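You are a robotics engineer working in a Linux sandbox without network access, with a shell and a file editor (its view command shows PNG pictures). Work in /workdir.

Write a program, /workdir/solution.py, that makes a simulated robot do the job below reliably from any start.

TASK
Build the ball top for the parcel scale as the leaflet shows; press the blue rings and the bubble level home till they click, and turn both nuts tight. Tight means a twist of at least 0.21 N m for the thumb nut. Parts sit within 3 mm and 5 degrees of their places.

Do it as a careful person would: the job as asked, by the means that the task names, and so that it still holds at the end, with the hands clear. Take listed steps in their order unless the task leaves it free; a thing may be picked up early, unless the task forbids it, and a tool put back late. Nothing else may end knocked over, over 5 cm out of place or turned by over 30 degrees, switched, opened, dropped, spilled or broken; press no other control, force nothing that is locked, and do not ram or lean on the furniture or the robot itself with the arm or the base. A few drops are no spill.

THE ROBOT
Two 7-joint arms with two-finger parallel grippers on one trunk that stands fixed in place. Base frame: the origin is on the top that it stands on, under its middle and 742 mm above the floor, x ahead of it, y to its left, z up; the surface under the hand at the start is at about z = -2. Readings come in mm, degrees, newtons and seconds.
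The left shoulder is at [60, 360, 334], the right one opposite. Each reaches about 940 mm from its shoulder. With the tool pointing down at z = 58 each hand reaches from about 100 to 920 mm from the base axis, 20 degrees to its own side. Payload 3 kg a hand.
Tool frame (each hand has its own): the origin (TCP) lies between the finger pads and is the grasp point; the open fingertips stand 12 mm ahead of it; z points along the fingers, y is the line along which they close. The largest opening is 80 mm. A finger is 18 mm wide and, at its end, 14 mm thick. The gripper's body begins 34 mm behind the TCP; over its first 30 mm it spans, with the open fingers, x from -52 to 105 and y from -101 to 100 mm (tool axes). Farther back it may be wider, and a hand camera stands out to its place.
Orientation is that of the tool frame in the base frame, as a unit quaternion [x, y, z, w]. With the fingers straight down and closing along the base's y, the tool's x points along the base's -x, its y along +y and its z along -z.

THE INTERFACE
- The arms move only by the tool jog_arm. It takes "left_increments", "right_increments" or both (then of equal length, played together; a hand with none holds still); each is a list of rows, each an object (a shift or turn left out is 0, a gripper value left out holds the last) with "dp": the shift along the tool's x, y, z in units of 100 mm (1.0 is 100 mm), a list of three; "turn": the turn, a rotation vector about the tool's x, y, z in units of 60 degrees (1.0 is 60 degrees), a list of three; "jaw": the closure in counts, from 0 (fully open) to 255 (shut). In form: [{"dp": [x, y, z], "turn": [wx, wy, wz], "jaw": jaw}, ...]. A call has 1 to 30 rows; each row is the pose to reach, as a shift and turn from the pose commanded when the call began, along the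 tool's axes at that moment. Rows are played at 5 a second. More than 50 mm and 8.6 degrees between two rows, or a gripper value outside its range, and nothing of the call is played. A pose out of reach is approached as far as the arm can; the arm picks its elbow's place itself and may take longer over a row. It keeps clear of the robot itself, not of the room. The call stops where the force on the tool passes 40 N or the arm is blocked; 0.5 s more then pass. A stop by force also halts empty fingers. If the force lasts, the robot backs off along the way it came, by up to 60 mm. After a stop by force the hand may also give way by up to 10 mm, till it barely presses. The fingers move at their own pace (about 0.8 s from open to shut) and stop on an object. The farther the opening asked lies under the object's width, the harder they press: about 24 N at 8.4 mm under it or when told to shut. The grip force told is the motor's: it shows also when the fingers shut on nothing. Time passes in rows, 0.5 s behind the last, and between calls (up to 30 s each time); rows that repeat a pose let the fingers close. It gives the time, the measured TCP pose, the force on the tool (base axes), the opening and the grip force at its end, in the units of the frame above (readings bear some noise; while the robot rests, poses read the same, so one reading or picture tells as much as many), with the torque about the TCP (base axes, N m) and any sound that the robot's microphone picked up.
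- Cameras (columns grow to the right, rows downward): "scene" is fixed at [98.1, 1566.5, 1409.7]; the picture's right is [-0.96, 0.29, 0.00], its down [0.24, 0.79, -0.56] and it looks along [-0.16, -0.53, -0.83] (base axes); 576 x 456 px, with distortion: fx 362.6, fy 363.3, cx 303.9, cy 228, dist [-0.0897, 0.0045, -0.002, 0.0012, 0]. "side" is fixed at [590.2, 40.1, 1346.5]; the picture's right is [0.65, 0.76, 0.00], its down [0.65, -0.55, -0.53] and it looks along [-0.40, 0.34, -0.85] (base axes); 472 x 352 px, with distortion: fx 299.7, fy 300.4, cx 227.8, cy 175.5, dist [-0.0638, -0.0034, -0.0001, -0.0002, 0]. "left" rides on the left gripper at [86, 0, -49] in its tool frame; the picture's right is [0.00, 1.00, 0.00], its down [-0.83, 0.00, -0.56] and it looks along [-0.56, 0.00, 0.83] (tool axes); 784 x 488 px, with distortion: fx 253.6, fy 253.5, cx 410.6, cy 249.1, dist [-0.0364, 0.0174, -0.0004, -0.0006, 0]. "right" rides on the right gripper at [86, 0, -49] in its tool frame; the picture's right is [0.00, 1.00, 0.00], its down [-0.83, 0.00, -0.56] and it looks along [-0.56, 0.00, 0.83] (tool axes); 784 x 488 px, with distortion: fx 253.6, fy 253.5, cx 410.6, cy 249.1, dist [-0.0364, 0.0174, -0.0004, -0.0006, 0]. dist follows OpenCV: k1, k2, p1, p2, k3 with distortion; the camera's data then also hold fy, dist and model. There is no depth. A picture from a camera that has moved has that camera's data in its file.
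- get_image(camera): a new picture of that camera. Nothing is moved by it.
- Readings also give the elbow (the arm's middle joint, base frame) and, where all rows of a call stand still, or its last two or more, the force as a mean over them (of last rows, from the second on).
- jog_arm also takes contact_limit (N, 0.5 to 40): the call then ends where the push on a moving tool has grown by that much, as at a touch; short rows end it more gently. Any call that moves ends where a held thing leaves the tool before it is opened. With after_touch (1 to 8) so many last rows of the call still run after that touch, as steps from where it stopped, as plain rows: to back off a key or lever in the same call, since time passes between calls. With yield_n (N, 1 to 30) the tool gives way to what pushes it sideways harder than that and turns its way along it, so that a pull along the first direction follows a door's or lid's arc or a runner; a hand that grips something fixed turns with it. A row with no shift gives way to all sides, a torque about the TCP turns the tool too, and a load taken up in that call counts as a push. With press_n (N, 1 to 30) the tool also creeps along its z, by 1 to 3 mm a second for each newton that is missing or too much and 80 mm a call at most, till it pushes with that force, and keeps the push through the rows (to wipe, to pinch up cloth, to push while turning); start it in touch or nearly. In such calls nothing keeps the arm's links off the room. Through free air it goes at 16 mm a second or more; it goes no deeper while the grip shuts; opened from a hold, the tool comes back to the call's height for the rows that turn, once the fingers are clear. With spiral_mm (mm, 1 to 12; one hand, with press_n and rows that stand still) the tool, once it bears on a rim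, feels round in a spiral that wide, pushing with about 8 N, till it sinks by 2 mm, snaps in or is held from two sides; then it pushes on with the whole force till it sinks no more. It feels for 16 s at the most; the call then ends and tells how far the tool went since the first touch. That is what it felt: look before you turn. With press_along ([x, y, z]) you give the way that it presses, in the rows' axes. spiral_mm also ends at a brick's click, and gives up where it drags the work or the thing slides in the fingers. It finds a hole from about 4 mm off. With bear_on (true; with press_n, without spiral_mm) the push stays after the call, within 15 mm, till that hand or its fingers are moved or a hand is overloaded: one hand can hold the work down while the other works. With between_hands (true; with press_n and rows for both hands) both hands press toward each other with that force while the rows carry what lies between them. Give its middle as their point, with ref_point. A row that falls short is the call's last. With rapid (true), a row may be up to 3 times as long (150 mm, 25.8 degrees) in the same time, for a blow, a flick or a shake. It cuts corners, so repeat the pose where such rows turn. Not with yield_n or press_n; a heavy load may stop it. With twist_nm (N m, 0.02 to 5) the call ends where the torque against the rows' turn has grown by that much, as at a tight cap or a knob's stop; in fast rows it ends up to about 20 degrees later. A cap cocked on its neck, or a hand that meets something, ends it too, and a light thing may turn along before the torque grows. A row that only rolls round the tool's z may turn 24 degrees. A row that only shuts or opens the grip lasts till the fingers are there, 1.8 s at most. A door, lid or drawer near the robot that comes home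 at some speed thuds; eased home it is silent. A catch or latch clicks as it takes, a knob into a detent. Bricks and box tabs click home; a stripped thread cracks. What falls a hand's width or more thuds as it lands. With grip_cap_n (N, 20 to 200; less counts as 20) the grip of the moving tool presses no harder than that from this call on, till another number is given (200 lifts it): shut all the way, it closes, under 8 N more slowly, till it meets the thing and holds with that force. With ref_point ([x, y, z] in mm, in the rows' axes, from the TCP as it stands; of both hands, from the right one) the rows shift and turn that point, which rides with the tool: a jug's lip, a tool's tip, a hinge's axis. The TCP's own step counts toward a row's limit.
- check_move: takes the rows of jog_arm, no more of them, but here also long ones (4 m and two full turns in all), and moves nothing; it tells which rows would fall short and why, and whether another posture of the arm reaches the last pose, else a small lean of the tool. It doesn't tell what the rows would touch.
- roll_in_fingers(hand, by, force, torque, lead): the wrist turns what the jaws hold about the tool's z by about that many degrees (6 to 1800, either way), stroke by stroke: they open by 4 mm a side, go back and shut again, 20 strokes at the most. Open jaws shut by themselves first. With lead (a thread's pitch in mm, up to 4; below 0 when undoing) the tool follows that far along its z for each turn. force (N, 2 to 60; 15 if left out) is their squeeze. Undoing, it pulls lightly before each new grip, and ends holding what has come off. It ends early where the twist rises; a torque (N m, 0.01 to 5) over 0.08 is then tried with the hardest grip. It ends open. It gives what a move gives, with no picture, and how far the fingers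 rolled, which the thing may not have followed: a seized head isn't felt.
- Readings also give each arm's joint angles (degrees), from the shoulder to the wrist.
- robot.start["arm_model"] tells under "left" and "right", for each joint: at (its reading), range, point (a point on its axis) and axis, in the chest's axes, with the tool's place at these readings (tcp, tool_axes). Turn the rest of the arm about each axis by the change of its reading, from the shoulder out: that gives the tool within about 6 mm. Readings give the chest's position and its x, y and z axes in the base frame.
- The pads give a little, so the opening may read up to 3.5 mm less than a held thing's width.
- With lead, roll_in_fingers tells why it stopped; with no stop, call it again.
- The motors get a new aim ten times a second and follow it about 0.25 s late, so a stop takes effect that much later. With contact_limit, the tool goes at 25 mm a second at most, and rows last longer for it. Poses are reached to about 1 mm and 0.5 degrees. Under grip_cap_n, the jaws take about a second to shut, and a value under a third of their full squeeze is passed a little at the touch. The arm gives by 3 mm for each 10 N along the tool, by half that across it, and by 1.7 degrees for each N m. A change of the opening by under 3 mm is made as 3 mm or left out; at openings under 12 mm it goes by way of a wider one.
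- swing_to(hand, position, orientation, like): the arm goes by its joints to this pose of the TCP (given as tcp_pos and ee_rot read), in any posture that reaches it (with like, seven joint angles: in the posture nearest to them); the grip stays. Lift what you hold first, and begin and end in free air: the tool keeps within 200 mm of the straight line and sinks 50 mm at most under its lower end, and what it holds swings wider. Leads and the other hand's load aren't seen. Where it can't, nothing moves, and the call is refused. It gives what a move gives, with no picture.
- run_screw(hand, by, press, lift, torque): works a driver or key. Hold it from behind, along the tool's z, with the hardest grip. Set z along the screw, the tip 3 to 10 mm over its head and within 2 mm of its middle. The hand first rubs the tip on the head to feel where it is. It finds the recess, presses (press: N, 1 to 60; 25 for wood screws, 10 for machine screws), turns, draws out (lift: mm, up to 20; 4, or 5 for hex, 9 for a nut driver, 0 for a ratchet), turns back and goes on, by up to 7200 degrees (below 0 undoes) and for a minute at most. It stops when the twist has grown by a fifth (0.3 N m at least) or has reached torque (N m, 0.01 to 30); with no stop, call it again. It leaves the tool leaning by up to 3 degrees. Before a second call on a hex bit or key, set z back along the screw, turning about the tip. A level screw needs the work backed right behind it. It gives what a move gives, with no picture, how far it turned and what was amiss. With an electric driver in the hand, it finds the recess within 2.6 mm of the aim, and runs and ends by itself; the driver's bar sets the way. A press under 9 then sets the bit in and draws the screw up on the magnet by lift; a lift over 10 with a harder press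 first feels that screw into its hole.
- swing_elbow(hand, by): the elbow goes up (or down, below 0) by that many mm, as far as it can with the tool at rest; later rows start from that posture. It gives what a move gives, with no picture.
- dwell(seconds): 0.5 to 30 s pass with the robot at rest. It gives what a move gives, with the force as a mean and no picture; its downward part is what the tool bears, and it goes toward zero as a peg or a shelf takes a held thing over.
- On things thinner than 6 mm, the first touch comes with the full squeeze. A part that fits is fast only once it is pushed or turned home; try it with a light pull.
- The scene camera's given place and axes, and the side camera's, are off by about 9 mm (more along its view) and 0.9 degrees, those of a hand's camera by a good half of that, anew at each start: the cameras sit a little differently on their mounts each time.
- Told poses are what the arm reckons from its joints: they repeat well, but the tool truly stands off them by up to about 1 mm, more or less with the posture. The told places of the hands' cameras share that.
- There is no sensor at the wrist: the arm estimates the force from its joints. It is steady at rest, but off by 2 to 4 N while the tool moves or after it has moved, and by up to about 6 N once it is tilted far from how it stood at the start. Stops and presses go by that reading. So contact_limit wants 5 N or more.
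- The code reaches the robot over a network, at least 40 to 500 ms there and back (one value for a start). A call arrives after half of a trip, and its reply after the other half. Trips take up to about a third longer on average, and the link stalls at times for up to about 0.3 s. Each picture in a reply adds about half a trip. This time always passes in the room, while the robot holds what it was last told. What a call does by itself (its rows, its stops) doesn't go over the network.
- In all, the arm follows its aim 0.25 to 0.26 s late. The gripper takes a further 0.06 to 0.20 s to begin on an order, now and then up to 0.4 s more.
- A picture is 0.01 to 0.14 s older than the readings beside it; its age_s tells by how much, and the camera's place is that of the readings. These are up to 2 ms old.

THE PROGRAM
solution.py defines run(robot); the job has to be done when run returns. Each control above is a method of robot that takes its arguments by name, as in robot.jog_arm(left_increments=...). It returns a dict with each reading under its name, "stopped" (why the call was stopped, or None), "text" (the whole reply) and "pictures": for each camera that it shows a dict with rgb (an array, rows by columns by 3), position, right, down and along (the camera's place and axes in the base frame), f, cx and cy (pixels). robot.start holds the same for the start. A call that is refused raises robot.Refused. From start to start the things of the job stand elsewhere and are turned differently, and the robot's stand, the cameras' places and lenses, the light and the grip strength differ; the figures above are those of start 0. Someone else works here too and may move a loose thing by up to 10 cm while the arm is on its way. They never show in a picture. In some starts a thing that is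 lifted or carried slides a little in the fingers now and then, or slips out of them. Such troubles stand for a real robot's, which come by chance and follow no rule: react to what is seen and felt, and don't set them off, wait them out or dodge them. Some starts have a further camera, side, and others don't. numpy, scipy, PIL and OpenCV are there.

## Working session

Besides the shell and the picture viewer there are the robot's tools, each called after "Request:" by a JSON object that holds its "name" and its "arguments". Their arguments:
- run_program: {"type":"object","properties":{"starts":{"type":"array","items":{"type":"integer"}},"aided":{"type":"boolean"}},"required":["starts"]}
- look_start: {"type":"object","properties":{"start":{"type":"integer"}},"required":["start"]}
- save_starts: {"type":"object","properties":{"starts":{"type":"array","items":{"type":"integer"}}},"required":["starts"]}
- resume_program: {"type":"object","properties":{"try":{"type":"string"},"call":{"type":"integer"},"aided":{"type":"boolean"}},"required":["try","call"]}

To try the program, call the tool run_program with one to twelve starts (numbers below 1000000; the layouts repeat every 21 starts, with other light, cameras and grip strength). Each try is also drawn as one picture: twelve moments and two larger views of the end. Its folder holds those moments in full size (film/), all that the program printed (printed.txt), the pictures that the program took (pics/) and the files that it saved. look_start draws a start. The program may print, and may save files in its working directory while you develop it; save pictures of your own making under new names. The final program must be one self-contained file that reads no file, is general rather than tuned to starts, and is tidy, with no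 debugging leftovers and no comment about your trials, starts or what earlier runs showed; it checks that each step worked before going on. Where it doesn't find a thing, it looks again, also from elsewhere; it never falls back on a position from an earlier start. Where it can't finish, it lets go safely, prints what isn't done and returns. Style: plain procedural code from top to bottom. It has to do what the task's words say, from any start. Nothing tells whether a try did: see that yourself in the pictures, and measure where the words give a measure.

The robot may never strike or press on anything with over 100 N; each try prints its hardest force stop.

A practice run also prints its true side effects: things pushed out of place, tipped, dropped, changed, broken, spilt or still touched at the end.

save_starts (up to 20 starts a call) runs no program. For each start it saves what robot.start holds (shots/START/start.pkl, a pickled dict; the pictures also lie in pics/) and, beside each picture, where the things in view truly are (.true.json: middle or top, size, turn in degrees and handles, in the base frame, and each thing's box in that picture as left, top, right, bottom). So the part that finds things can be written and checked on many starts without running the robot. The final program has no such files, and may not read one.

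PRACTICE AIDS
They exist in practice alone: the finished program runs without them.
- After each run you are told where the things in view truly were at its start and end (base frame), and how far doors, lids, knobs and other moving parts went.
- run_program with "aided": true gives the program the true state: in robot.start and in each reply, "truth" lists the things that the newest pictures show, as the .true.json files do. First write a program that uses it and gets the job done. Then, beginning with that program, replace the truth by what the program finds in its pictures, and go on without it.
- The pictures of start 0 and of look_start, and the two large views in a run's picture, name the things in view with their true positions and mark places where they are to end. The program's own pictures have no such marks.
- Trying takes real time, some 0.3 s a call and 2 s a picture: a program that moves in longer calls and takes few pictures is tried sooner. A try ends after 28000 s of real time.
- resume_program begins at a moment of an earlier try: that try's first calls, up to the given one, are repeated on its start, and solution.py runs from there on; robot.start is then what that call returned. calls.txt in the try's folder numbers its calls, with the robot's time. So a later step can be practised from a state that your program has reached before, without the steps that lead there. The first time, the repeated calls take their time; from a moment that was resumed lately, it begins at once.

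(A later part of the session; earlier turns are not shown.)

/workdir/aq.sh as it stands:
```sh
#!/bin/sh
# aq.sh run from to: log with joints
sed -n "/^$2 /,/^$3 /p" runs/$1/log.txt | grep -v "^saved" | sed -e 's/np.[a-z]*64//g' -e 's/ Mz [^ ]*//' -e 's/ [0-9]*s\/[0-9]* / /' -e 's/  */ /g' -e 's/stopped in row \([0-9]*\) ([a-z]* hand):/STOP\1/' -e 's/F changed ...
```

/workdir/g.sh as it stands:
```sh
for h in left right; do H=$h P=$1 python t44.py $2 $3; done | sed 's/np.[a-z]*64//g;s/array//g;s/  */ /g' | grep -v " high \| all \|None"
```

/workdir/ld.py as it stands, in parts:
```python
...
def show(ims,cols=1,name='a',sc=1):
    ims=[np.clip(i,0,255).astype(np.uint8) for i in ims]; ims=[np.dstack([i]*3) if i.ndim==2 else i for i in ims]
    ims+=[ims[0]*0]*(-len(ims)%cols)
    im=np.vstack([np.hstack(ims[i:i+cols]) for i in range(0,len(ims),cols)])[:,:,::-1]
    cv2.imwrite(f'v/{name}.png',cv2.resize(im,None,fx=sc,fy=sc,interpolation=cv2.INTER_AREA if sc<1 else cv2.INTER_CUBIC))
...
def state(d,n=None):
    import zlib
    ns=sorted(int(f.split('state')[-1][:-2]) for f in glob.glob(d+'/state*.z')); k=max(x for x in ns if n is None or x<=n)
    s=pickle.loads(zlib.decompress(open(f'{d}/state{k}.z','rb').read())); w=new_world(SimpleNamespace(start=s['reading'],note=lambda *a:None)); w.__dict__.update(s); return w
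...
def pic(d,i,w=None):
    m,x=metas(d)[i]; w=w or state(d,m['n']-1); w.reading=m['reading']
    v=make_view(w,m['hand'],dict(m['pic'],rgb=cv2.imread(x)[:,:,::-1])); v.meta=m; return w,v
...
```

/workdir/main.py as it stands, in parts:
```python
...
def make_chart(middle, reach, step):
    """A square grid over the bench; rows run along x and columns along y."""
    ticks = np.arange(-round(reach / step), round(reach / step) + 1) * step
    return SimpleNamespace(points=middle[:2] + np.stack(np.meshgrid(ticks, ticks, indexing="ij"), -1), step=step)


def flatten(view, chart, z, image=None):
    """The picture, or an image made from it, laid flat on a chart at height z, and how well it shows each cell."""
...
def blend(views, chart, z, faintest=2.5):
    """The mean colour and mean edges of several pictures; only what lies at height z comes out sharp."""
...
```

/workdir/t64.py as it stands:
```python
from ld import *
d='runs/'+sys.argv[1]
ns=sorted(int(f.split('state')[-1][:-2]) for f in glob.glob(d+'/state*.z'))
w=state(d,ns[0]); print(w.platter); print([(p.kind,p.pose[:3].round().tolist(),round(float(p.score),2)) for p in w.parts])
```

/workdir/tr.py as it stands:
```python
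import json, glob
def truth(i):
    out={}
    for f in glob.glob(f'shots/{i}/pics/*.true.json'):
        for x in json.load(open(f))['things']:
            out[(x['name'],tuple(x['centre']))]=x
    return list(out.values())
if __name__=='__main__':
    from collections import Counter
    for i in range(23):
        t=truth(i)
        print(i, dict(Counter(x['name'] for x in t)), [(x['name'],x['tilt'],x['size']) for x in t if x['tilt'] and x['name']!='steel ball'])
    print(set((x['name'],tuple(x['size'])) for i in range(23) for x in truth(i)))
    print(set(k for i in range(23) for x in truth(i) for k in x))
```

Request:
{"name": "run_program", "arguments": {"starts": [126,110,30,113,115,131]}}

```text
start 126: the program ran to its end; ended at 1841 s after 873 calls; force stops 1, the hardest at 55 N; side effects: none; picture: runs/044_start126/film.png
truly, at the start (base frame, mm): ball top platter middle [405.0, 483.0, 32.0], turned -103.0 degrees; ball cup middle [369.0, 712.0, 14.0], turned -142.0 degrees; steel ball middle [388.0, 644.0, 11.0], turned -14.0 degrees; ball cup middle [243.0, 647.0, 14.0], turned -156.0 degrees; steel ball middle [579.0, 213.0, 11.0], turned 139.0 degrees; ball cup middle [483.0, 757.0, 14.0], turned -111.0 degrees; steel ball middle [428.0, 321.0, 11.0], turned -142.0 degrees; ball cup middle [298.0, 844.0, 14.0], turned -134.0 degrees; steel ball middle [346.0, 243.0, 11.0], turned 6.0 degrees; ball cup middle [479.0, 682.0, 14.0], turned -74.0 degrees; steel ball middle [407.0, 246.0, 11.0], turned -24.0 degrees; stop bar middle [607.0, 655.0, 11.0], turned -101.0 degrees; retaining ring middle [185.0, 299.0, 4.0], turned 133.0 degrees; retaining ring middle [244.0, 542.0, 4.0], turned -138.0 degrees; retaining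 ring middle [536.0, 138.0, 4.0], turned 125.0 degrees; retaining ring middle [285.0, 293.0, 4.0], turned 67.0 degrees
truly, at the end (base frame, mm): ball top platter middle [406.0, 485.0, 32.0], turned -102.0 degrees; ball cup middle [338.0, 418.0, 24.0], turned -96.0 degrees; steel ball middle [398.0, 487.0, 37.0], turned -57.0 degrees; ball cup middle [372.0, 574.0, 24.0], turned -37.0 degrees; steel ball middle [372.0, 574.0, 37.0], turned -40.0 degrees; ball cup middle [398.0, 487.0, 24.0], turned -174.0 degrees; steel ball middle [408.0, 402.0, 37.0], turned -131.0 degrees; ball cup middle [443.0, 559.0, 24.0], turned -15.0 degrees; steel ball middle [338.0, 418.0, 37.0], turned 16.0 degrees; ball cup middle [408.0, 402.0, 24.0], turned -176.0 degrees; steel ball middle [443.0, 559.0, 37.0], turned 46.0 degrees; stop bar middle [475.0, 470.0, 41.0], turned -102.0 degrees; retaining ring middle [338.0, 418.0, 37.0], turned -157.0 degrees; retaining ring middle [398.0, 487.0, 37.0], turned 20.0 degrees; retaining ring middle [408.0, 402.0, 37.0], turned 100.0 degrees; retaining ring middle [372.0, 574.0, 37.0], turned -55.0 degrees
Not finished: no nut is in sight and in reach. Not fitted: 1 x nut

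start 110: the program ran to its end; ended at 1567 s after 725 calls; force stops 2, the hardest at 43 N; side effects: none; picture: runs/044_start110/film.png
truly, at the start (base frame, mm): ball top platter middle [271.0, 380.0, 29.0], turned 91.0 degrees; ball cup middle [212.0, 581.0, 11.0], turned -165.0 degrees; steel ball middle [470.0, 367.0, 13.0], turned 142.0 degrees; ball cup middle [415.0, 548.0, 11.0], turned -174.0 degrees; ball cup middle [140.0, 522.0, 11.0], turned 124.0 degrees; steel ball middle [553.0, 61.0, 8.0], turned -39.0 degrees; ball cup middle [308.0, 555.0, 11.0], turned 55.0 degrees; steel ball middle [360.0, 34.0, 8.0], turned -173.0 degrees; ball cup middle [571.0, 609.0, 11.0], turned -126.0 degrees; steel ball middle [440.0, -25.0, 8.0], turned 149.0 degrees; stop bar middle [473.0, 534.0, 8.0], turned -93.0 degrees; retaining ring middle [102.0, 65.0, 1.0], turned 65.0 degrees; retaining ring middle [46.0, 194.0, 1.0], turned -95.0 degrees; retaining ring middle [642.0, 44.0, 1.0], turned 35.0 degrees; retaining ring middle [385.0, 119.0, 1.0], turned 79.0 degrees; bubble level middle [393.0, 419.0, 5.0], turned 8.0 degrees
truly, at the end (base frame, mm): ball top platter middle [317.0, 129.0, 29.0], turned 91.0 degrees; ball cup middle [300.0, 49.0, 21.0], turned 176.0 degrees; steel ball middle [370.0, 50.0, 34.0], turned 58.0 degrees; ball cup middle [371.0, 51.0, 21.0], turned 158.0 degrees; steel ball middle [300.0, 49.0, 34.0], turned 145.0 degrees; steel ball middle [367.0, 211.0, 34.0], turned -11.0 degrees; steel ball middle [295.0, 209.0, 34.0], turned 45.0 degrees; ball cup middle [325.0, 129.0, 21.0], turned -125.0 degrees; steel ball middle [325.0, 129.0, 34.0], turned -169.0 degrees; stop bar middle [248.0,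 128.0, 38.0], turned 92.0 degrees; retaining ring middle [325.0, 129.0, 34.0], turned 35.0 degrees; retaining ring middle [371.0, 51.0, 34.0], turned 88.0 degrees; retaining ring middle [300.0, 49.0, 34.0], turned -24.0 degrees; retaining ring middle [368.0, 210.0, 34.0], turned -41.0 degrees; retaining ring middle [295.0, 209.0, 34.0], turned 135.0 degrees; bubble level middle [380.0, 131.0, 26.0], turned -71.0 degrees
The ball top is built.

start 30: the program ran to its end; ended at 1648 s after 724 calls; force stops 0; side effects: none; picture: runs/044_start30/film.png
truly, at the start (base frame, mm): ball top platter middle [244.0, 140.0, 31.0], turned -84.0 degrees; ball cup middle [243.0, 398.0, 13.0], turned -151.0 degrees; steel ball middle [332.0, 225.0, 10.0], turned -154.0 degrees; ball cup middle [169.0, 378.0, 13.0], turned 8.0 degrees; steel ball middle [112.0, 44.0, 10.0], turned 67.0 degrees; ball cup middle [435.0, 464.0, 13.0], turned -54.0 degrees; steel ball middle [177.0, -45.0, 10.0], turned 129.0 degrees; ball cup middle [227.0, 310.0, 13.0], turned 171.0 degrees; steel ball middle [412.0, 61.0, 16.0], turned 103.0 degrees; ball cup middle [32.0, 183.0, 13.0], turned -85.0 degrees; steel ball middle [317.0, -20.0, 10.0], turned -3.0 degrees; stop bar middle [343.0, 375.0, 10.0], turned -77.0 degrees; retaining ring middle [98.0, 110.0, 3.0], turned 147.0 degrees; retaining ring middle [28.0, -82.0, 3.0], turned 149.0 degrees; retaining ring middle [449.0, -118.0, 3.0], turned -29.0 degrees; retaining ring middle [234.0, -52.0, 3.0], turned 107.0 degrees
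truly, at the end (base frame, mm): ball top platter middle [244.0, 140.0, 31.0], turned -84.0 degrees; ball cup middle [272.0, 63.0, 23.0], turned -165.0 degrees; steel ball middle [200.0, 55.0, 36.0], turned 82.0 degrees; ball cup middle [201.0, 55.0, 23.0], turned 174.0 degrees; steel ball middle [184.0, 213.0, 36.0], turned -61.0 degrees; ball cup middle [255.0, 222.0, 23.0], turned -177.0 degrees; steel ball middle [236.0, 138.0, 36.0], turned 177.0 degrees; ball cup middle [184.0, 213.0, 23.0], turned 147.0 degrees; steel ball middle [272.0, 63.0, 36.0], turned 31.0 degrees; ball cup middle [236.0, 139.0, 23.0], turned -88.0 degrees; steel ball middle [255.0, 222.0, 36.0], turned -45.0 degrees; stop bar middle [313.0, 147.0, 40.0], turned 96.0 degrees; retaining ring middle [236.0, 139.0, 36.0], turned -117.0 degrees; retaining ring middle [201.0, 55.0, 36.0], turned 171.0 degrees; retaining ring middle [255.0, 222.0, 36.0], turned -40.0 degrees; retaining ring middle [272.0, 63.0, 36.0], turned -137.0 degrees
The ball top is built.

start 113: the program ran to its end; ended at 1227 s after 625 calls; force stops 1, the hardest at 43 N; side effects: none; picture: runs/044_start113/film.png
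truly, at the start (base frame, mm): ball top platter middle [284.0, 96.0, 26.0], turned 168.0 degrees; ball cup middle [285.0, 441.0, 9.0], turned -3.0 degrees; steel ball middle [530.0, -89.0, 5.0], turned -101.0 degrees; ball cup middle [229.0, 293.0, 9.0], turned -24.0 degrees; steel ball middle [449.0, 249.0, 5.0], turned 44.0 degrees; ball cup middle [332.0, 279.0, 9.0], turned -102.0 degrees; steel ball middle [477.0, 27.0, 12.0], turned 86.0 degrees; ball cup middle [241.0, 370.0, 9.0], turned -130.0 degrees; steel ball middle [637.0, -153.0, 5.0], turned -168.0 degrees; ball cup middle [369.0, 385.0, 9.0], turned -18.0 degrees; steel ball middle [287.0, -84.0, 5.0], turned -126.0 degrees; stop bar middle [527.0, 290.0, 6.0], turned -103.0 degrees; retaining ring middle [398.0, -186.0, -1.0], turned -180.0 degrees; retaining ring middle [234.0, -172.0, -1.0], turned -121.0 degrees; retaining ring middle [68.0, -120.0, -1.0], turned 28.0 degrees; retaining ring middle [163.0, -44.0, -1.0], turned 173.0 degrees
truly, at the end (base frame, mm): ball top platter middle [284.0, 97.0, 26.0], turned 168.0 degrees; ball cup middle [217.0, 164.0, 19.0], turned -55.0 degrees; steel ball middle [286.0, 104.0, 31.0], turned -53.0 degrees; ball cup middle [286.0, 104.0, 19.0], turned -77.0 degrees; steel ball middle [374.0, 130.0, 31.0], turned 42.0 degrees; ball cup middle [202.0, 94.0, 19.0], turned 17.0 degrees; steel ball middle [359.0, 59.0, 31.0], turned 102.0 degrees; ball cup middle [374.0, 130.0, 19.0], turned 63.0 degrees; steel ball middle [218.0, 164.0, 31.0], turned 12.0 degrees; ball cup middle [359.0, 60.0, 19.0], turned 11.0 degrees; steel ball middle [202.0, 94.0, 31.0], turned 132.0 degrees; stop bar middle [270.0, 29.0, 36.0], turned 168.0 degrees; retaining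 ring middle [286.0, 104.0, 32.0], turned -112.0 degrees; retaining ring middle [202.0, 94.0, 32.0], turned -43.0 degrees; retaining ring middle [217.0, 164.0, 32.0], turned -26.0 degrees; retaining ring middle [374.0, 130.0, 32.0], turned -63.0 degrees
The ball top is built.

start 115: the program ran to its end; ended at 1100 s after 611 calls; force stops 0; side effects: none; picture: runs/044_start115/film.png
truly, at the start (base frame, mm): ball top platter middle [331.0, 309.0, 24.0], turned -96.0 degrees; ball cup middle [453.0, 523.0, 6.0], turned 178.0 degrees; steel ball middle [535.0, 314.0, 3.0], turned 74.0 degrees; ball cup middle [200.0, 292.0, 6.0], turned 1.0 degrees; steel ball middle [376.0, 517.0, 3.0], turned -71.0 degrees; ball cup middle [188.0, 426.0, 6.0], turned 135.0 degrees; steel ball middle [470.0, 111.0, 9.0], turned -83.0 degrees; ball cup middle [196.0, 512.0, 6.0], turned -65.0 degrees; steel ball middle [522.0, 32.0, 3.0], turned -7.0 degrees; ball cup middle [305.0, 510.0, 6.0], turned 159.0 degrees; steel ball middle [337.0, 136.0, 3.0], turned -45.0 degrees; stop bar middle [512.0, 496.0, 3.0], turned -88.0 degrees; retaining ring middle [109.0, 224.0, -4.0], turned -38.0 degrees; retaining ring middle [457.0, -16.0, -4.0], turned 78.0 degrees; retaining ring middle [382.0, -14.0, -4.0], turned 168.0 degrees; retaining ring middle [195.0, 132.0, -4.0], turned 61.0 degrees
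truly, at the end (base frame, mm): ball top platter middle [331.0, 309.0, 24.0], turned -96.0 degrees; ball cup middle [359.0, 386.0, 16.0], turned -118.0 degrees; steel ball middle [271.0, 236.0, 29.0], turned -1.0 degrees; ball cup middle [287.0, 394.0, 16.0], turned 34.0 degrees; steel ball middle [342.0, 228.0, 29.0], turned -94.0 degrees; ball cup middle [271.0, 236.0, 16.0], turned 141.0 degrees; steel ball middle [359.0, 386.0, 29.0], turned 8.0 degrees; ball cup middle [323.0, 309.0, 16.0], turned -72.0 degrees; steel ball middle [287.0, 394.0, 29.0], turned -179.0 degrees; ball cup middle [342.0, 228.0, 16.0], turned 31.0 degrees; steel ball middle [323.0, 310.0, 29.0], turned 12.0 degrees; stop bar middle [401.0, 301.0, 33.0], turned -96.0 degrees; retaining ring middle [271.0, 236.0, 29.0], turned 28.0 degrees; retaining ring middle [342.0, 228.0, 29.0], turned 2.0 degrees; retaining ring middle [323.0, 309.0, 29.0], turned -108.0 degrees; retaining ring middle [287.0, 394.0, 29.0], turned -155.0 degrees
The ball top is built.

start 131: the program ran to its end; ended at 1552 s after 819 calls; force stops 0; side effects: none; picture: runs/044_start131/film.png
truly, at the start (base frame, mm): ball top platter middle [271.0, 380.0, 32.0], turned 91.0 degrees; ball cup middle [212.0, 581.0, 14.0], turned -165.0 degrees; steel ball middle [470.0, 367.0, 16.0], turned 142.0 degrees; ball cup middle [415.0, 548.0, 14.0], turned -174.0 degrees; steel ball middle [266.0, 60.0, 11.0], turned -27.0 degrees; ball cup middle [140.0, 522.0, 14.0], turned 124.0 degrees; steel ball middle [553.0, 61.0, 11.0], turned -39.0 degrees; ball cup middle [308.0, 555.0, 14.0], turned 55.0 degrees; steel ball middle [360.0, 34.0, 11.0], turned -173.0 degrees; ball cup middle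 [571.0, 609.0, 14.0], turned -126.0 degrees; steel ball middle [440.0, -25.0, 11.0], turned 149.0 degrees; stop bar middle [473.0, 534.0, 11.0], turned -93.0 degrees; retaining ring middle [102.0, 65.0, 4.0], turned 65.0 degrees; retaining ring middle [171.0, 139.0, 4.0], turned -19.0 degrees; retaining ring middle [642.0, 44.0, 4.0], turned 35.0 degrees; retaining ring middle [385.0, 119.0, 4.0], turned 79.0 degrees
truly, at the end (base frame, mm): ball top platter middle [317.0, 136.0, 32.0], turned 92.0 degrees; ball cup middle [299.0, 55.0, 24.0], turned 128.0 degrees; steel ball middle [366.0, 217.0, 37.0], turned 139.0 degrees; ball cup middle [295.0, 215.0, 24.0], turned 137.0 degrees; steel ball middle [300.0, 56.0, 37.0], turned -78.0 degrees; ball cup middle [366.0, 217.0, 24.0], turned 66.0 degrees; steel ball middle [325.0, 136.0, 37.0], turned -76.0 degrees; ball cup middle [325.0, 136.0, 24.0], turned 50.0 degrees; steel ball middle [295.0, 215.0, 37.0], turned -93.0 degrees; steel ball middle [372.0, 57.0, 37.0], turned 178.0 degrees; stop bar middle [246.0, 134.0, 41.0], turned 92.0 degrees; retaining ring middle [325.0, 136.0, 37.0], turned -109.0 degrees; retaining ring middle [371.0, 57.0, 37.0], turned 86.0 degrees; retaining ring middle [295.0, 215.0, 37.0], turned 73.0 degrees; retaining ring middle [366.0, 217.0, 37.0], turned -51.0 degrees; retaining ring middle [299.0, 55.0, 37.0], turned 153.0 degrees
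The ball top is built.
```

```bash
cd /workdir; python sm.py 044; python t64.py 044_start126; grep -n "STEP\|FAILED\|looked\|SHIFT" runs/044_start126/log.txt | sed -e 's/np.[a-z]*64//g' | cut -c1-220
```

```text
044_start110  SHIFT [ 60.|ri~ SHIFT [ 60.|nu~ SHIFT [ 60.|ba~ SHIFT [ 60.|ba~ SHIFT [ 60. HIT@147 SHIFT [ 50. SHIFT [0. 0.]|cus|cu12|cu|cu|cu-12 looka(-0.0)|ba|ba|ba|ba|ba|riR|riR HIT@450|ri-12|ri-12|ris|le|ba(0.51)|nu 880:T0.03 2360:T-0.09 2390:T-0.12|nuR 2100:T-0.18 2130:T-0.14
044_start113  SHIFT [0. 0.]|cu|cuR|cu-12|cu-12|Uc12~|cu|ba|ba|ba|ba|ba|ri|ri|ri|ri|riR-12 HIT@433|le|bass|nu 2120:T-0.19 2150:T-0.08|nu 2300:T-0.02 2330:T-0.21
044_start115  SHIFT [0. 0.]|cu|cu|cu12|cuR-24|cu-12s|ba|ba|baR|ba|ba-12|ri|ri|riR|ri12|riR-12|le-12|ba|nu 280:F0.26 2080:T-0.28 2110:T-0.3|nu 2080:T-0.34 2110:T-0.23
044_start126  SHIFT [0. 0.]|cu|cu|cu|cu held[-1 0 2 0 0]|cu|ba|ba|ba|ba|ba12|ri|ri|ri|ri|ri-12 SHORT@363 SHORT@364 FAIL@366 looka|riR-12 SHORT@393 FAIL@395 looka looka(0.0) looke|ri-12|le|ba SLIP@525 FAIL@525 looka|ba(0.56)|nu 2100:T-0.22 2130:T-0.06|nu-12~ SLIP@637 THUD@637 FAIL@637 looka|nus HIT@671 1490:T0.02 FAIL@738 looka(-0.0) looke looka(-0.0) looke
044_start131  SHIFT [ 50.|ri~ SHIFT [ 50.|nu~ SHIFT [ 50.|ba~ SHIFT [ 50.|ba~ SHIFT [ 50. SHIFT [0. 0.]|cuss looka|cu|cu12|cus|cus|cu-12|ba|baR|ba|ba|ba|ri|riR|ri|ri-12|ri SLIP@531 THUD@531 FAIL@531 looka|Ur~|ri|le|ba(0.51)|nu SLIP@664 FAIL@664 looka|nu 1480:T0.01 2110:T0.07 2140:T-0.23|nuR 910:T0.04 2410:T-0.21 2440:T-0.05
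044_start30  SHIFT [0. 0.]|cu-24|cu12|cu12|cuR-24|cu60~|cu FAIL@210 looka|cu|baR|ba held[2 0 3 0 0]|ba|baR-12|baR|riR|ri|riR FAIL@407 looka looka(0.0)|riR-12|ri-12|ri-24~|ri-12|le-12s|ba(0.46)|nuR 2100:T-0.05 2130:T-0.35|nu 2100:T-0.33 2130:T-0.26
[405.18 485.03  27.86 256.87   0.  ]
[('bar', [607.0, 658.0, -1.0], 0.9), ('ring', [244.0, 544.0, -2.0], 1.14), ('ring', [186.0, 300.0, -2.0], 1.1), ('ring', [286.0, 295.0, -2.0], 1.09), ('ring', [357.0, 311.0, -2.0], 1.08), ('ring', [538.0, 140.0, -2.0], 1.08), ('level', [290.0, 606.0, -2.0], 1.0), ('nut', [207.0, 450.0, -2.0], 1.09), ('nut', [256.0, 395.0, -2.0], 1.05), ('cup', [298.0, 844.0, -3.0], 0.88), ('cup', [478.0, 685.0, -1.0], 0.86), ('cup', [482.0, 759.0, -2.0], 0.85), ('cup', [242.0, 646.0, -3.0], 0.84), ('cup', [367.0, 713.0, -2.0], 0.84), ('ball', [408.0, 247.0, -1.0], 0.79), ('ball', [428.0, 322.0, -1.0], 0.78), ('ball', [387.0, 645.0, -2.0], 0.75), ('ball', [581.0, 215.0, -1.0], 0.72), ('ball', [347.0, 244.0, -2.0], 0.68)]
76:SHIFT [0. 0.] [] [52. 52.]
78:STEP cup (-80, 20) [297.7 843.5  -2.5] left 0.3 True 50.0 pitch 0 [  0   0  38   0 260] 0 [(5), (5)] [ 0.  0. 80.]
111:STEP cup (80, 20) [478.2 684.8  -1.5] left 0.2 True 50.0 pitch 0 [ 0  0 38  0 50] 0 [(5), (5)] [ 0.  0. 80.]
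141:STEP cup (0, -8) [481.8 759.3  -1.7] left 0.3 True 50.0 pitch 0 [ 0  0 38  0  0] 0 [(5), (5)] [ 0.  0. 80.]
171:STEP cup (-80, -52) [241.7 646.3  -3.3] left 0.7 True 50.0 pitch 0 [  0   0  38   0 340] 0 [(5), (5)] [ 0.  0. 80.]
202:STEP cup (80, -52) [367.2 712.9  -2.2] left 4.1 True 50.0 pitch 0 [  0   0  38   0 100] 0 [(5), (5)] [ 0.  0. 80.]
232:STEP ball (-80, 20) [407.7 247.3  -1.3] left 0.5 True 37.0 pitch 0 [  0   0  18   0 350] 0 [(5), (5)] [ 0.  0. 80.]
262:STEP ball (80, 20) [428.4 322.4  -1.4] left 1.1 True 37.0 pitch 0 [  0   0  18   0 270] 0 [(4), (4)] [ 0.  0. 80.]
292:STEP ball (0, -8) [386.8 645.4  -2.1] left 0.4 True 37.0 pitch 0 [  0   0  18   0 260] 0 [(4), (5)] [ 0.  0. 80.]
322:STEP ball (-80, -52) [581.1 215.2  -0.9] left 3.6 True 37.0 pitch 0 [  0   0  18   0 268] 0 [(5), (3)] [-29.   7. 160.]
361:STEP ball (80, -52) [347.  243.9  -2. ] left 4.5 True 37.0 pitch 12 [ 0  0 19  0 10] 0 [(4), (5)] [ 0.  0. 80.]
391:STEP ring (-80, 20) [357.4 311.4  -1.9] left 4.3 True 52.0 pitch 0 [ 0 -1 16  0 76] 0 [(4), (5)] [ 0.  0. 80.]
423:STEP ring (80, 20) [538.3 140.2  -1.6] left 0.4 True 52.0 pitch 0 [  0   0  16   0 323] 0 [(5), (5)] [ 0.  0. 80.]
460:STEP ring (0, -8) [244.  543.8  -2. ] left 5.6 True 52.0 pitch 0 [  0   0  16   0 270] 0 [(5), (4)] [ 0.  0. 80.]
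496:STEP ring (-80, -52) [285.9 294.7  -1.9] left 5.9 True 52.0 pitch 0 [  0   0  16   0 220] 0 [(5), (5)] [ 0.  0. 80.]
531:STEP ring (80, -52) [186.3 299.9  -2.5] left 24.2 True 52.0 pitch -12 [ -3  -3  19   1 117] 0 [(5), (4)] [80.  0. 80.]
541:FAILED
556:   looked about 5 [] []
557:STEP ring (80, -52) [186.8 299.8  -1.4] right 31.3 True 52.0 pitch -12 [ -3  -3  17   0 118] 0 [(4), (4)] [80.  0. 80.]
575:FAILED
590:   looked about 5 ['ring'] []
603:   looked about 5 ['ring'] []
654:   looked everywhere 20 ['ring'] []
655:STEP ring (80, -52) [184.5 299.7  -1.4] left 45.4 True 52.0 pitch -12 [ -5  -3  17   1 118] 0 [(5), (4)] [ -0. -80.  80.]
696:STEP level (0, -63) [289.5 606.1  -1.7] left 2.0 True 32.0 pitch 0 [  0   0  25   0 310] 0 [(5), (5)] [ 0.  0. 80.]
728:STEP bar (0, 70) [606.6 657.6  -1. ] left 8.6 True 32.0 pitch 0 [72  0 22  0  0] 0 [(5), (4)] [ 0.  0. 80.]
741:FAILED
760:   looked about 5 [] []
761:STEP bar (0, 70) [588.  672.   -1.8] left 4.7 True 32.0 pitch 0 [48  0 22  0  0] 0 [(5), (4)] [ 0.  0. 80.]
793:STEP nut (-90, 70) [255.8 394.9  -1.7] left 13.5 True 41.0 pitch 0 [ 0  0 18  0 42] 0 [(4), (4)] [57. 57. 80.]
880:STEP nut (90, 70) [206.8 450.   -1.9] left 19.9 False 41.0 pitch -12 [  0   0  20   0 180] 0 [(5), (4)] [ 0.  0. 80.]
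896:FAILED
909:   looked about 5 [] []
910:STEP nut (90, 70) [463.3 678.8  -1.3] left 0.2 True 41.0 pitch 0 [ 0  0 18  0 70] 0 [(5), (5)] [ 0.  0. 80.]
1023:FAILED
1036:   looked about 5 ['nut'] []
1086:   looked everywhere 20 ['nut'] []
1102:   looked about 5 ['nut'] []
1152:   looked everywhere 20 ['nut'] []
```

```bash
cd /workdir && sh aq.sh 044_start126 628 740 170 | grep -v "^[0-9]* l .*op 3[78]" | head -120
```

```text
628 pic 148 left
 seen again nut 0.8 0.71 [-2. 0.3 0.]
629 l [204.6 450.1 52.3] F [-1 1 1] op 41.3 q [-49 19 36 162 137 -20 30] 
630 l [204.7 450.4 44.7] F [0 1 0] op 41.3 q [-45 20 33 162 134 -18 35] 
631 l conta=6 [205.1 450.8 17.7] F [0 1 2] op 41.3 q [-30 24 21 162 126 -13 46] 
632 l [205. 450.8 17.5] F [0 1 2] op 28.0 q [-30 24 21 162 126 -13 46] 
633 l [204.8 450.3 97.7] F [0 1 -1] op 28.0 q [-67 10 50 161 154 -27 9] 
633 swing_to left REFUSED it found no way there; nothing moved [424.6 630.7 122.8] [-55.1 7.8 24.4 149.5 72. 7.6 -39.4]
634 swing l [324.2 576.1 91.4] F [-1 -1 0] op 28.0 q [-62 9 38 156 111 -10 -13] dq 2
634 swing_to left REFUSED it found no way there; nothing moved [424.6 630.7 122.8] [-55.1 7.8 24.4 149.5 72. 7.6 -39.4]
635 swing l [382.3 610.8 106.3] F [0 0 -1] op 28.0 q [-63 9 36 153 90 -2 -25] dq 4
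636 swing l [424.7 630.5 122.6] F [1 0 0] op 28.0 q [-54 8 23 149 73 8 -40] dq 1
637 swing l [463.2 696.7 104.] F [0 0 0] op 0.0 q [-44 19 3 130 20 34 -104] dq 16 heard: thud stopped (left hand): the held thing left the tool; cp is now the measured on
FAILED
638 l [463.4 696.2 104.3] F [0 0 0] op 79.8 q [-44 19 3 130 20 34 -104] 
639 swing l [494.9 723.1 211.6] F [-1 0 -2] op 79.8 q [-40 23 0 102 0 76 0] dq 0
640 pic 149 left
641 swing l [433.2 714.6 233.9] F [1 1 0] op 79.8 q [-46 2 3 131 -6 48 -69] dq 3
642 pic 150 left
643 swing l [409.6 682.6 240.2] F [0 2 -1] op 79.8 q [-45 -5 2 139 1 46 -28] dq 3
644 pic 151 left
645 swing l [439.7 646.5 239.7] F [-1 2 0] op 79.8 q [-44 -5 7 139 1 46 28] dq 7
646 pic 152 left
647 swing l [475.3 664.2 234.] F [0 0 -1] op 79.8 q [-43 2 6 131 5 48 70] dq 6
648 pic 153 left
 platter 0.86 [0.3 0.6 -0.4 0.1]
 looked about 5 [] []
STEP nut (90, 70) [463.3 678.8 -1.3] left 0.2 True 41.0 pitch 0 [0 0 18 0 70] 0 [(5), (5)] [0. 0. 80.]
649 l [475.2 664.1 234.2] F [0 0 0] op 40.9 q [-43 2 6 131 5 48 69] 
650 swing l [463.4 678.5 96.2] F [0 1 1] op 40.9 q [-37 18 -1 135 1 27 31] dq 1
651 pic 154 left
 seen again nut 0.68 0.5 [0.4 0.2 0.]
652 l [463.8 679.2 50.1] F [1 0 1] op 40.9 q [-37 25 -1 133 2 21 30] 
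653 l [463.2 678.5 42.7] F [0 0 2] op 40.9 q [-37 26 -1 133 1 21 31] 
654 l conta=6 [463.8 678.8 16.8] F [0 1 1] op 40.9 q [-37 30 -1 132 1 18 31] 
655 l [463.8 678.8 17.] F [0 0 2] op 28.0 q [-37 30 -1 132 1 18 31] 
656 l [463.5 678.5 96.1] F [0 1 -1] op 28.0 q [-36 18 -2 134 1 27 31] 
657 swing l [453.3 381.7 133.8] F [0 2 -1] op 28.0 q [-9 -3 6 158 0 25 -6] dq 6
658 pic 155 left
 held nut 0.28 [-0.1 -0.3 0.5] [0. -0.]
 platter 0.92 [-0.1 -1.3 0.5 -0.]
659 l [452.4 380.7 101.3] F [1 0 1] op 28.0 q [-9 4 6 157 -1 19 -5] 
660 pic 156 left
 held nut 0.27 [-0.3 -0.4 -0.3] [0. -0.]
 platter 0.9 [-0. 0. 0.2 -0.]
661 l [453.9 381.4 95.1] F [0 0 0] op 28.0 q [-9 5 6 157 -2 18 -5] 
662 l [453.7 381. 87.9] F [0 1 1] op 28.0 q [-3 6 0 157 0 17 -6] 
 off [0.3 -0.1 3.6]
663 l conta=6 [454. 381.3 83.7] F [0 1 1] op 28.0 q [-3 7 0 157 0 16 -6] STOP4 touch
664 l conta=6 [454.1 381.3 83.7] F [0 1 1] op 28.0 q [-3 7 0 157 0 16 -6] STOP3 touch
 base 66.4
665 l press=4 spira=3 [456.9 385.4 81.1] F [1 0 2] op 28.0 q [-4 8 0 156 0 16 -6] the left tool went since the first touch: [2.8, 4.2, -2.5] STOP8 it sank and bears again
 in [3.2 4.4 63.8]
666 l twist=0.4 [455.9 384. 79.4] F [0 0 0] op 28.0 q [-31 9 24 156 -13 16 -157] 
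670 l [452. 383.7 75.5] F [-9 -2 0] op 5.2 q [17 9 -18 156 11 15 96] 
671 l twist=0.294 [458. 382.1 78.7] F [-1 1 -1] op 0.0 q [-33 10 26 156 -16 16 -169] STOP14 F passed its limit at 55 N 
 stroke 300 False 0.0
675 l [453.4 385.2 75.2] F [-7 1 1] op 5.2 q [15 9 -16 156 10 16 82] 
676 l twist=0.294 [456.7 381.1 75.4] F [-1 -10 0] op 5.2 q [-38 11 30 156 -19 16 -186] 
 stroke 290 False 0.05
680 l [453.1 384.5 74.8] F [-9 0 1] op 5.2 q [17 10 -18 156 11 15 91] 
681 l twist=0.294 [457.2 381.4 75.] F [0 -10 0] op 5.2 q [-38 11 30 155 -20 16 -186] 
 stroke 300 False 0.07
685 l [453.9 384.6 73.7] F [-5 -2 1] op 5.2 q [17 10 -18 156 12 15 91] 
686 l twist=0.294 [457.2 381.5 74.4] F [1 -8 0] op 5.2 q [-38 11 30 155 -22 16 -185] 
 stroke 300 False 0.05
690 l [454.3 384.4 73.4] F [-5 0 1] op 5.2 q [17 10 -18 156 13 15 90] 
691 l twist=0.294 [458.1 382.5 73.8] F [-1 2 0] op 5.2 q [-35 11 28 155 -20 16 -171] STOP14 the torque grew by the amount asked; cp is now the measured one
 stroke 300 True 0.02
694 l [455.5 383.8 72.9] F [-6 5 1] op 5.2 q [-24 10 18 156 -12 15 -116] 
695 l twist=0.357 [455.9 383.3 72.9] F [-3 2 0] op 5.2 q [-29 11 22 156 -16 15 -143] 
 stroke 30 False 0.02
699 l [455. 384.7 72.9] F [-3 0 1] op 5.2 q [15 10 -16 156 11 15 77] 
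700 l twist=0.294 [457. 381.9 73.4] F [1 -8 0] op 5.2 q [-37 12 30 155 -22 16 -180] 
 stroke 280 False 0.09
704 l [454. 384.8 71.9] F [-4 1 -1] op 5.2 q [19 10 -20 156 14 15 95] 
705 l twist=0.294 [456.9 381.7 72.6] F [-1 -8 0] op 5.2 q [-40 12 32 155 -24 16 -188] 
 stroke 310 False 0.1
709 l [454.9 384.6 72.3] F [-3 0 0] op 5.2 q [16 10 -17 156 12 15 86] 
710 l twist=0.294 [456.8 381.7 72.4] F [1 -8 -1] op 5.2 q [-42 12 33 155 -25 16 -188] 
 stroke 300 False 0.06
714 l [454.8 384.9 72.1] F [-4 -1 0] op 5.2 q [16 10 -16 156 12 15 86] 
715 l twist=0.294 [456.6 382. 72.7] F [0 -9 -1] op 5.2 q [-42 12 33 155 -24 16 -188] 
 stroke 300 False 0.06
719 l [454.9 385.1 72.2] F [-4 0 0] op 5.2 q [16 10 -16 156 12 15 86] 
720 l twist=0.294 [457.1 382.1 72.5] F [0 -7 0] op 5.2 q [-42 12 33 155 -24 16 -188] 
 stroke 300 False -0.03
724 l [455. 384.6 72.] F [-4 0 0] op 5.2 q [16 10 -17 156 12 15 86] 
725 l twist=0.294 [456.8 382. 72.5] F [0 -6 0] op 5.2 q [-42 12 34 155 -25 16 -188] 
 stroke 300 False 0.11
729 l [455.1 384.9 72.1] F [-3 1 1] op 5.2 q [15 10 -16 156 12 15 86] 
730 l twist=0.294 [456.7 382.2 72.4] F [4 -7 0] op 5.2 q [-43 12 34 155 -25 16 -187] 
 stroke 300 False 0.05
734 l [454.9 384.5 72.7] F [-2 0 0] op 5.2 q [15 10 -16 156 11 15 87] 
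735 l twist=0.294 [456.7 381.9 72.7] F [2 -6 1] op 5.2 q [-43 13 34 155 -25 16 -187] 
 stroke 300 False -0.01
FAILED
739 l [456.5 385.2 134.1] F [1 0 -2] op 79.8 q [-50 -3 47 157 6 25 -209] 
740 swing l [443.4 497.6 211.3] F [0 0 -1] op 79.8 q [-47 -2 27 137 1 67 0] dq 27
```

```bash
cd /workdir && cat t20.py; cat > t74.py <<'E'
from ld import *
d='runs/044_start126'; w=state(d)
ims=[]
for i in (146,148,154,156):
    v=pic(d,i,w)[1]; ims.append(cv2.resize(np.float32(v.rgb)[160:440,270:550]*1.5,(400,400),interpolation=cv2.INTER_CUBIC))
for i in (157,159):
    v=pic(d,i,w)[1]; ims.append(cv2.resize(flatten(v,make_chart(np.array([454,382]),100,.5),w.bench+35)[0]*1.5,(400,400)))
show(ims,3)
E
python t74.py
```

```text
from ld import *
import os
d=sys.argv[1]; ims=[]
for i in map(int,sys.argv[2:]):
    w,v=pic(d,i); ims.append(cv2.resize(np.float32(v.rgb[200:460,280:540]),None,fx=1.3,fy=1.3,interpolation=cv2.INTER_CUBIC))
    t=v.meta['truth']
    print(i,v.tool[0],[(x['name'][-4:],x['centre'],x['tilt']) for x in t if np.linalg.norm(np.array(x['centre'][:2])-v.tool[0][:2])<float(os.environ.get('R',40))] if t else None)
show(ims,min(len(ims),4))
```

View /workdir/v/a.png

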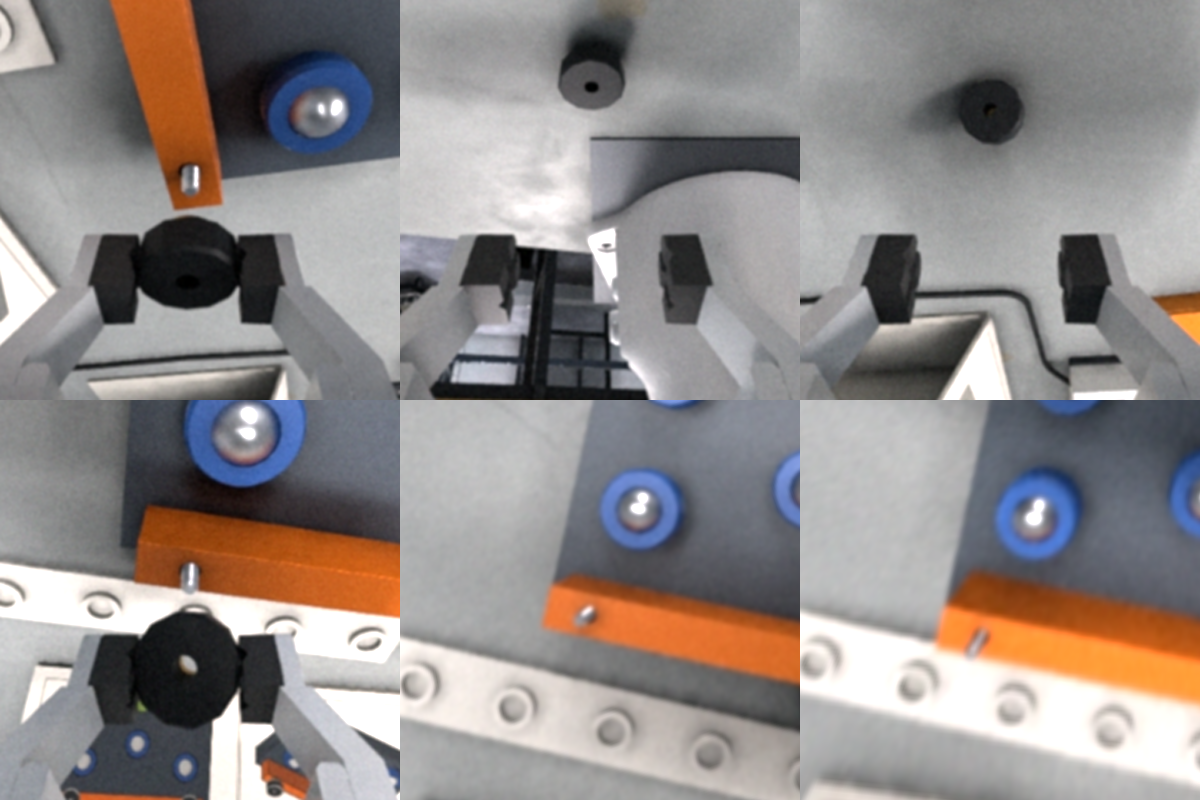

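```bash
cd /workdir && cat > t74.py <<'E'
from ld import *
d='runs/044_start126'; w=state(d)
vs=[pic(d,i,w)[1] for i in range(157,182)]
show([blend(vs,make_chart(np.array([430,400]),400,.8),w.bench+12)[0][::-1,::-1]*1.4],1)
E
python t74.py; grep -h "held nut" runs/04[04]_*/log.txt | awk '{print $3}' | sort -n | tr '\n' ' '; echo;  grep -h "again nut" runs/04[04]_*/log.txt | awk '{print $4"/"$5}' | sort -n | tr '\n' ' '
```

```text
0.27 0.28 0.37 0.47 0.52 0.62 0.64 0.64 0.65 0.65 0.67 0.67 0.68 0.68 0.69 0.7 0.7 0.7 0.7 0.7 0.71 0.71 0.72 0.72 0.72 0.72 0.72 0.73 0.73 0.73 0.74 0.74 0.74 0.75 0.75 0.75 0.75 0.76 0.76 0.76 0.78 0.78 0.79 0.8 0.8 0.82 
0.66/0.86 0.68/0.5 0.68/0.8 0.69/0.78 0.7/0.82 0.7/0.84 0.72/0.85 0.73/0.72 0.74/0.91 0.75/0.87 0.75/0.9 0.78/0.85 0.78/0.89 0.78/0.9 0.79/0.86 0.8/0.71 0.8/0.86 0.8/0.86 0.8/0.89 0.8/0.89 0.81/0.92 0.81/0.92 0.82/0.89 0.83/0.89 0.84/0.91 0.86/0.92 0.86/0.94 0.92/0.79 
```

View /workdir/v/a.png

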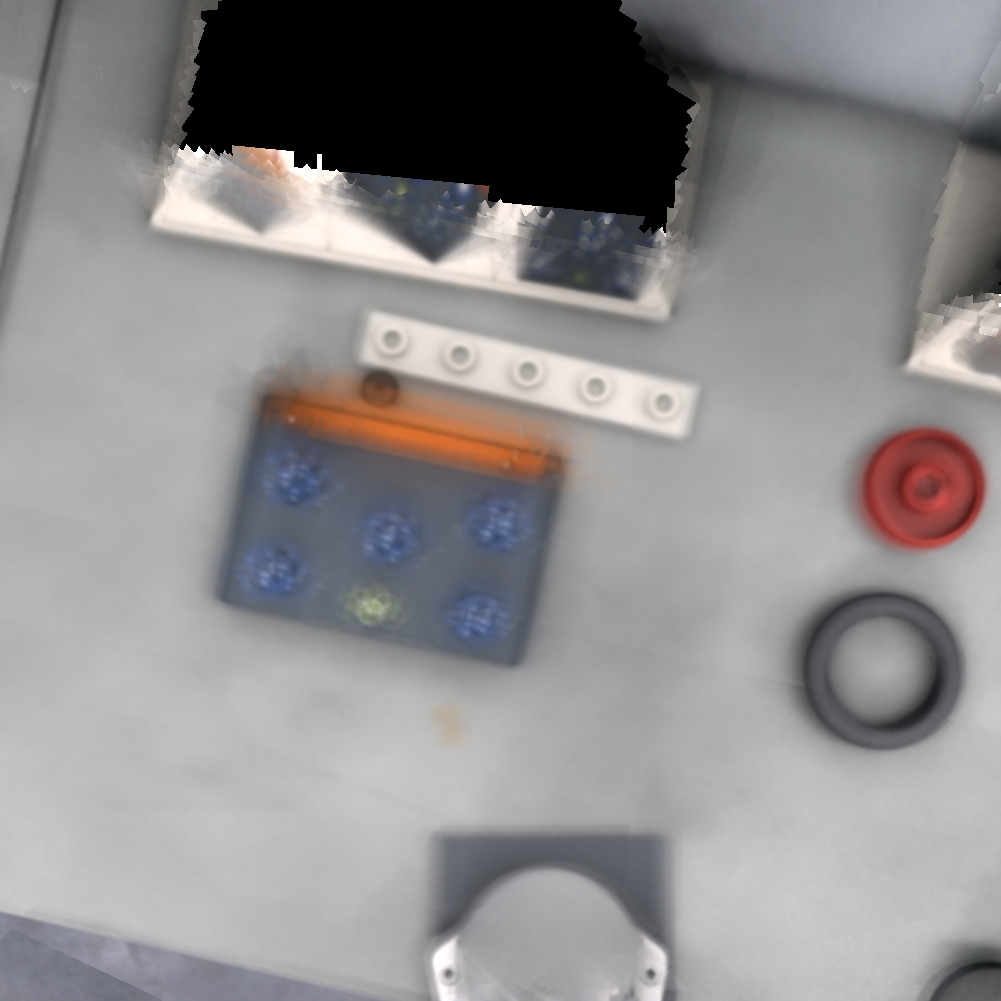

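```bash
cd /workdir && sh aq.sh 044_start126 357 367 260; sh aq.sh 044_start126 386 396 260; sh aq.sh 044_start126 462 482 200
```

```text
357 l [372.2 572.9 108.4] F [0 1 0] op 47.9 q [-32 0 -2 160 0 19 62] 
358 pic 85 left
 platter 0.78 [0.3 -0.1 -0.1 -0.1]
STEP ring (80, -52) [186.3 299.9 -2.5] left 24.2 True 52.0 pitch -12 [-3 -3 19 1 117] 0 [(5), (4)] [80. 0. 80.]
359 l [372.3 573. 108.2] F [0 1 0] op 52.1 q [-32 0 -2 160 0 19 62] 
360 swing l [442.7 348.7 112.9] F [1 2 1] op 52.1 q [-17 1 10 163 -52 3 -30] dq 28
361 swing l [270.2 298.2 96.2] F [-1 -1 0] op 52.1 q [82 24 -67 153 -150 -30 -75] dq 1
362 pic 86 left
 seen again ring 0.86 0.89 [-3.4 0.3 0.1]
363 l conta=10 [190.4 298.7 58.6] F [0 0 2] op 52.1 q [80 20 -58 165 -144 -17 -77] left hand out of reach, approached as far as the arm can: row 19 (row 19: the arm would meet the robot's body;
364 l [190.5 298.9 57.6] F [0 0 2] op 52.1 q [79 20 -58 165 -143 -17 -77] left hand out of reach, approached as far as the arm can: row 1 (row 1: the arm would meet the robot's body; s
365 l [190.4 298.8 57.7] F [0 0 2] op 52.1 q [79 20 -58 165 -143 -17 -77] 
366 l [270. 298.1 96.6] F [-1 1 0] op 52.1 q [82 24 -67 153 -151 -30 -74] 
FAILED
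367 l [270.2 298.2 96.7] F [-1 1 0] op 80.1 q [82 24 -67 153 -152 -30 -74] 
386 pic 93 right
387 swing r [388. 404.7 206.] F [0 -1 0] op 80.1 q [65 62 3 42 -1 66 -11] dq 2
388 pic 94 right
389 r [388.4 405.7 205.9] F [0 0 0] op 52.1 q [65 63 3 41 -1 66 -11] 
390 swing r [271. 298.7 95.7] F [0 0 2] op 52.1 q [52 42 21 100 -8 33 -45] dq 0
391 pic 95 right
 seen again ring 0.77 0.89 [-2.3 -0.1 0.1]
392 r conta=10 [191. 298.7 56.8] F [2 -1 1] op 52.1 q [59 43 19 105 -10 26 -37] 
393 r [191.2 298.8 56.8] F [2 -1 1] op 52.1 q [59 43 19 105 -10 26 -37] right hand out of reach, approached as far as the arm can: row 1 (row 1: the arm would meet the robot's body; 
394 r [191.2 298.8 56.8] F [2 -1 1] op 52.1 q [59 43 19 105 -10 26 -37] 
395 r [271.4 298.5 95.4] F [1 0 2] op 52.1 q [51 42 21 100 -8 33 -44] 
FAILED
396 swing r [520.6 -35.5 492.8] F [0 -1 0] op 52.1 q [31 -1 6 97 -4 82 -22] dq 5
462 swing l [698. 664.2 332.3] F [0 0 0] op 80.1 q [-22 29 -2 78 -8 73 -64] dq 0
463 swing l [659.7 774.6 330.9] F [0 0 0] op 80.1 q [-30 34 -2 71 -13 74 -91] dq 0
464 pic 124 left
465 swing l [729. 700.5 330.1] F [0 0 0] op 80.1 q [-23 36 -1 69 -13 70 -108] dq 0
466 pic 125 left
 platter 0.86 [-0. 0.4 -0.4 0.]
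 spotted bar -2 [(606.0, 657.0, 1.0)] [('bar', [607.0, 658.0, -1.0, 79.0, -0.0], 0.89)]
 looked everywhere 20 ['ring'] []
STEP ring (80, -52) [184.5 299.7 -1.4] left 45.4 True 52.0 pitch -12 [-5 -3 17 1 118] 0 [(5), (4)] [-0. -80. 80.]
467 l [729. 700.3 330.1] F [0 0 0] op 52.1 q [-23 36 -1 69 -13 70 -108] 
468 swing l [742. 570.9 329.2] F [-1 2 0] op 52.1 q [-18 26 2 84 -6 63 -83] dq 0
469 swing l [722.5 444.8 328.] F [1 2 0] op 52.1 q [-12 17 4 99 2 56 -59] dq 0
470 swing l [676.1 334.6 320.7] F [2 2 0] op 52.1 q [-6 8 7 114 11 50 -34] dq 0
471 swing l [607.4 250.7 306.4] F [2 1 0] op 52.1 q [-2 -2 11 129 19 42 -10] dq 1
472 swing l [189.9 216.6 95.5] F [-1 0 1] op 52.1 q [-2 18 60 156 149 -30 25] dq 0
473 pic 126 left
 seen again ring 0.85 0.91 [1.7 1.5 0.]
474 l conta=10 [191.8 297.7 55.6] F [-1 -1 1] op 52.1 q [3 17 45 167 133 -19 33] 
475 l [190.9 298.1 47.8] F [-1 0 1] op 52.1 q [8 18 41 168 129 -17 38] 
476 l conta=6 [190.7 298.8 16.] F [-1 1 1] op 52.1 q [40 21 15 169 117 -6 56] 
477 l [190.7 298.6 16.3] F [0 -2 7] op 37.8 q [38 22 15 168 121 -7 51] 
478 l [190.4 299. 55.9] F [0 0 0] op 37.8 q [6 16 42 167 135 -18 30] 
479 l [189.2 217. 96.3] F [0 2 0] op 37.8 q [1 17 56 156 152 -30 22] 
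479 swing_to left REFUSED it found no way there; nothing moved [340.8 419.5 109.9] [-12. -9.6 0.3 168.5 -1.7 33. -183.3]
479 swing_to left REFUSED it found no way there; nothing moved [410.4 290.7 94.2] [-5.5 3.7 28.4 162.2 75. 1.5 -80.5]
480 swing l [336.9 253.8 81.5] F [-2 0 -1] op 37.8 q [-4 11 45 159 113 -15 -28] dq 2
480 swing_to left REFUSED it found no way there; nothing moved [410.4 290.7 94.2] [-5.5 3.7 28.4 162.2 75. 1.5 -80.5]
481 swing l [383.4 271.2 86.6] F [0 1 0] op 37.8 q [-7 7 39 161 93 -7 -54] dq 2
482 swing l [410.3 291.6 93.6] F [-1 0 -1] op 37.8 q [-11 4 33 162 73 2 -79] dq 5
```

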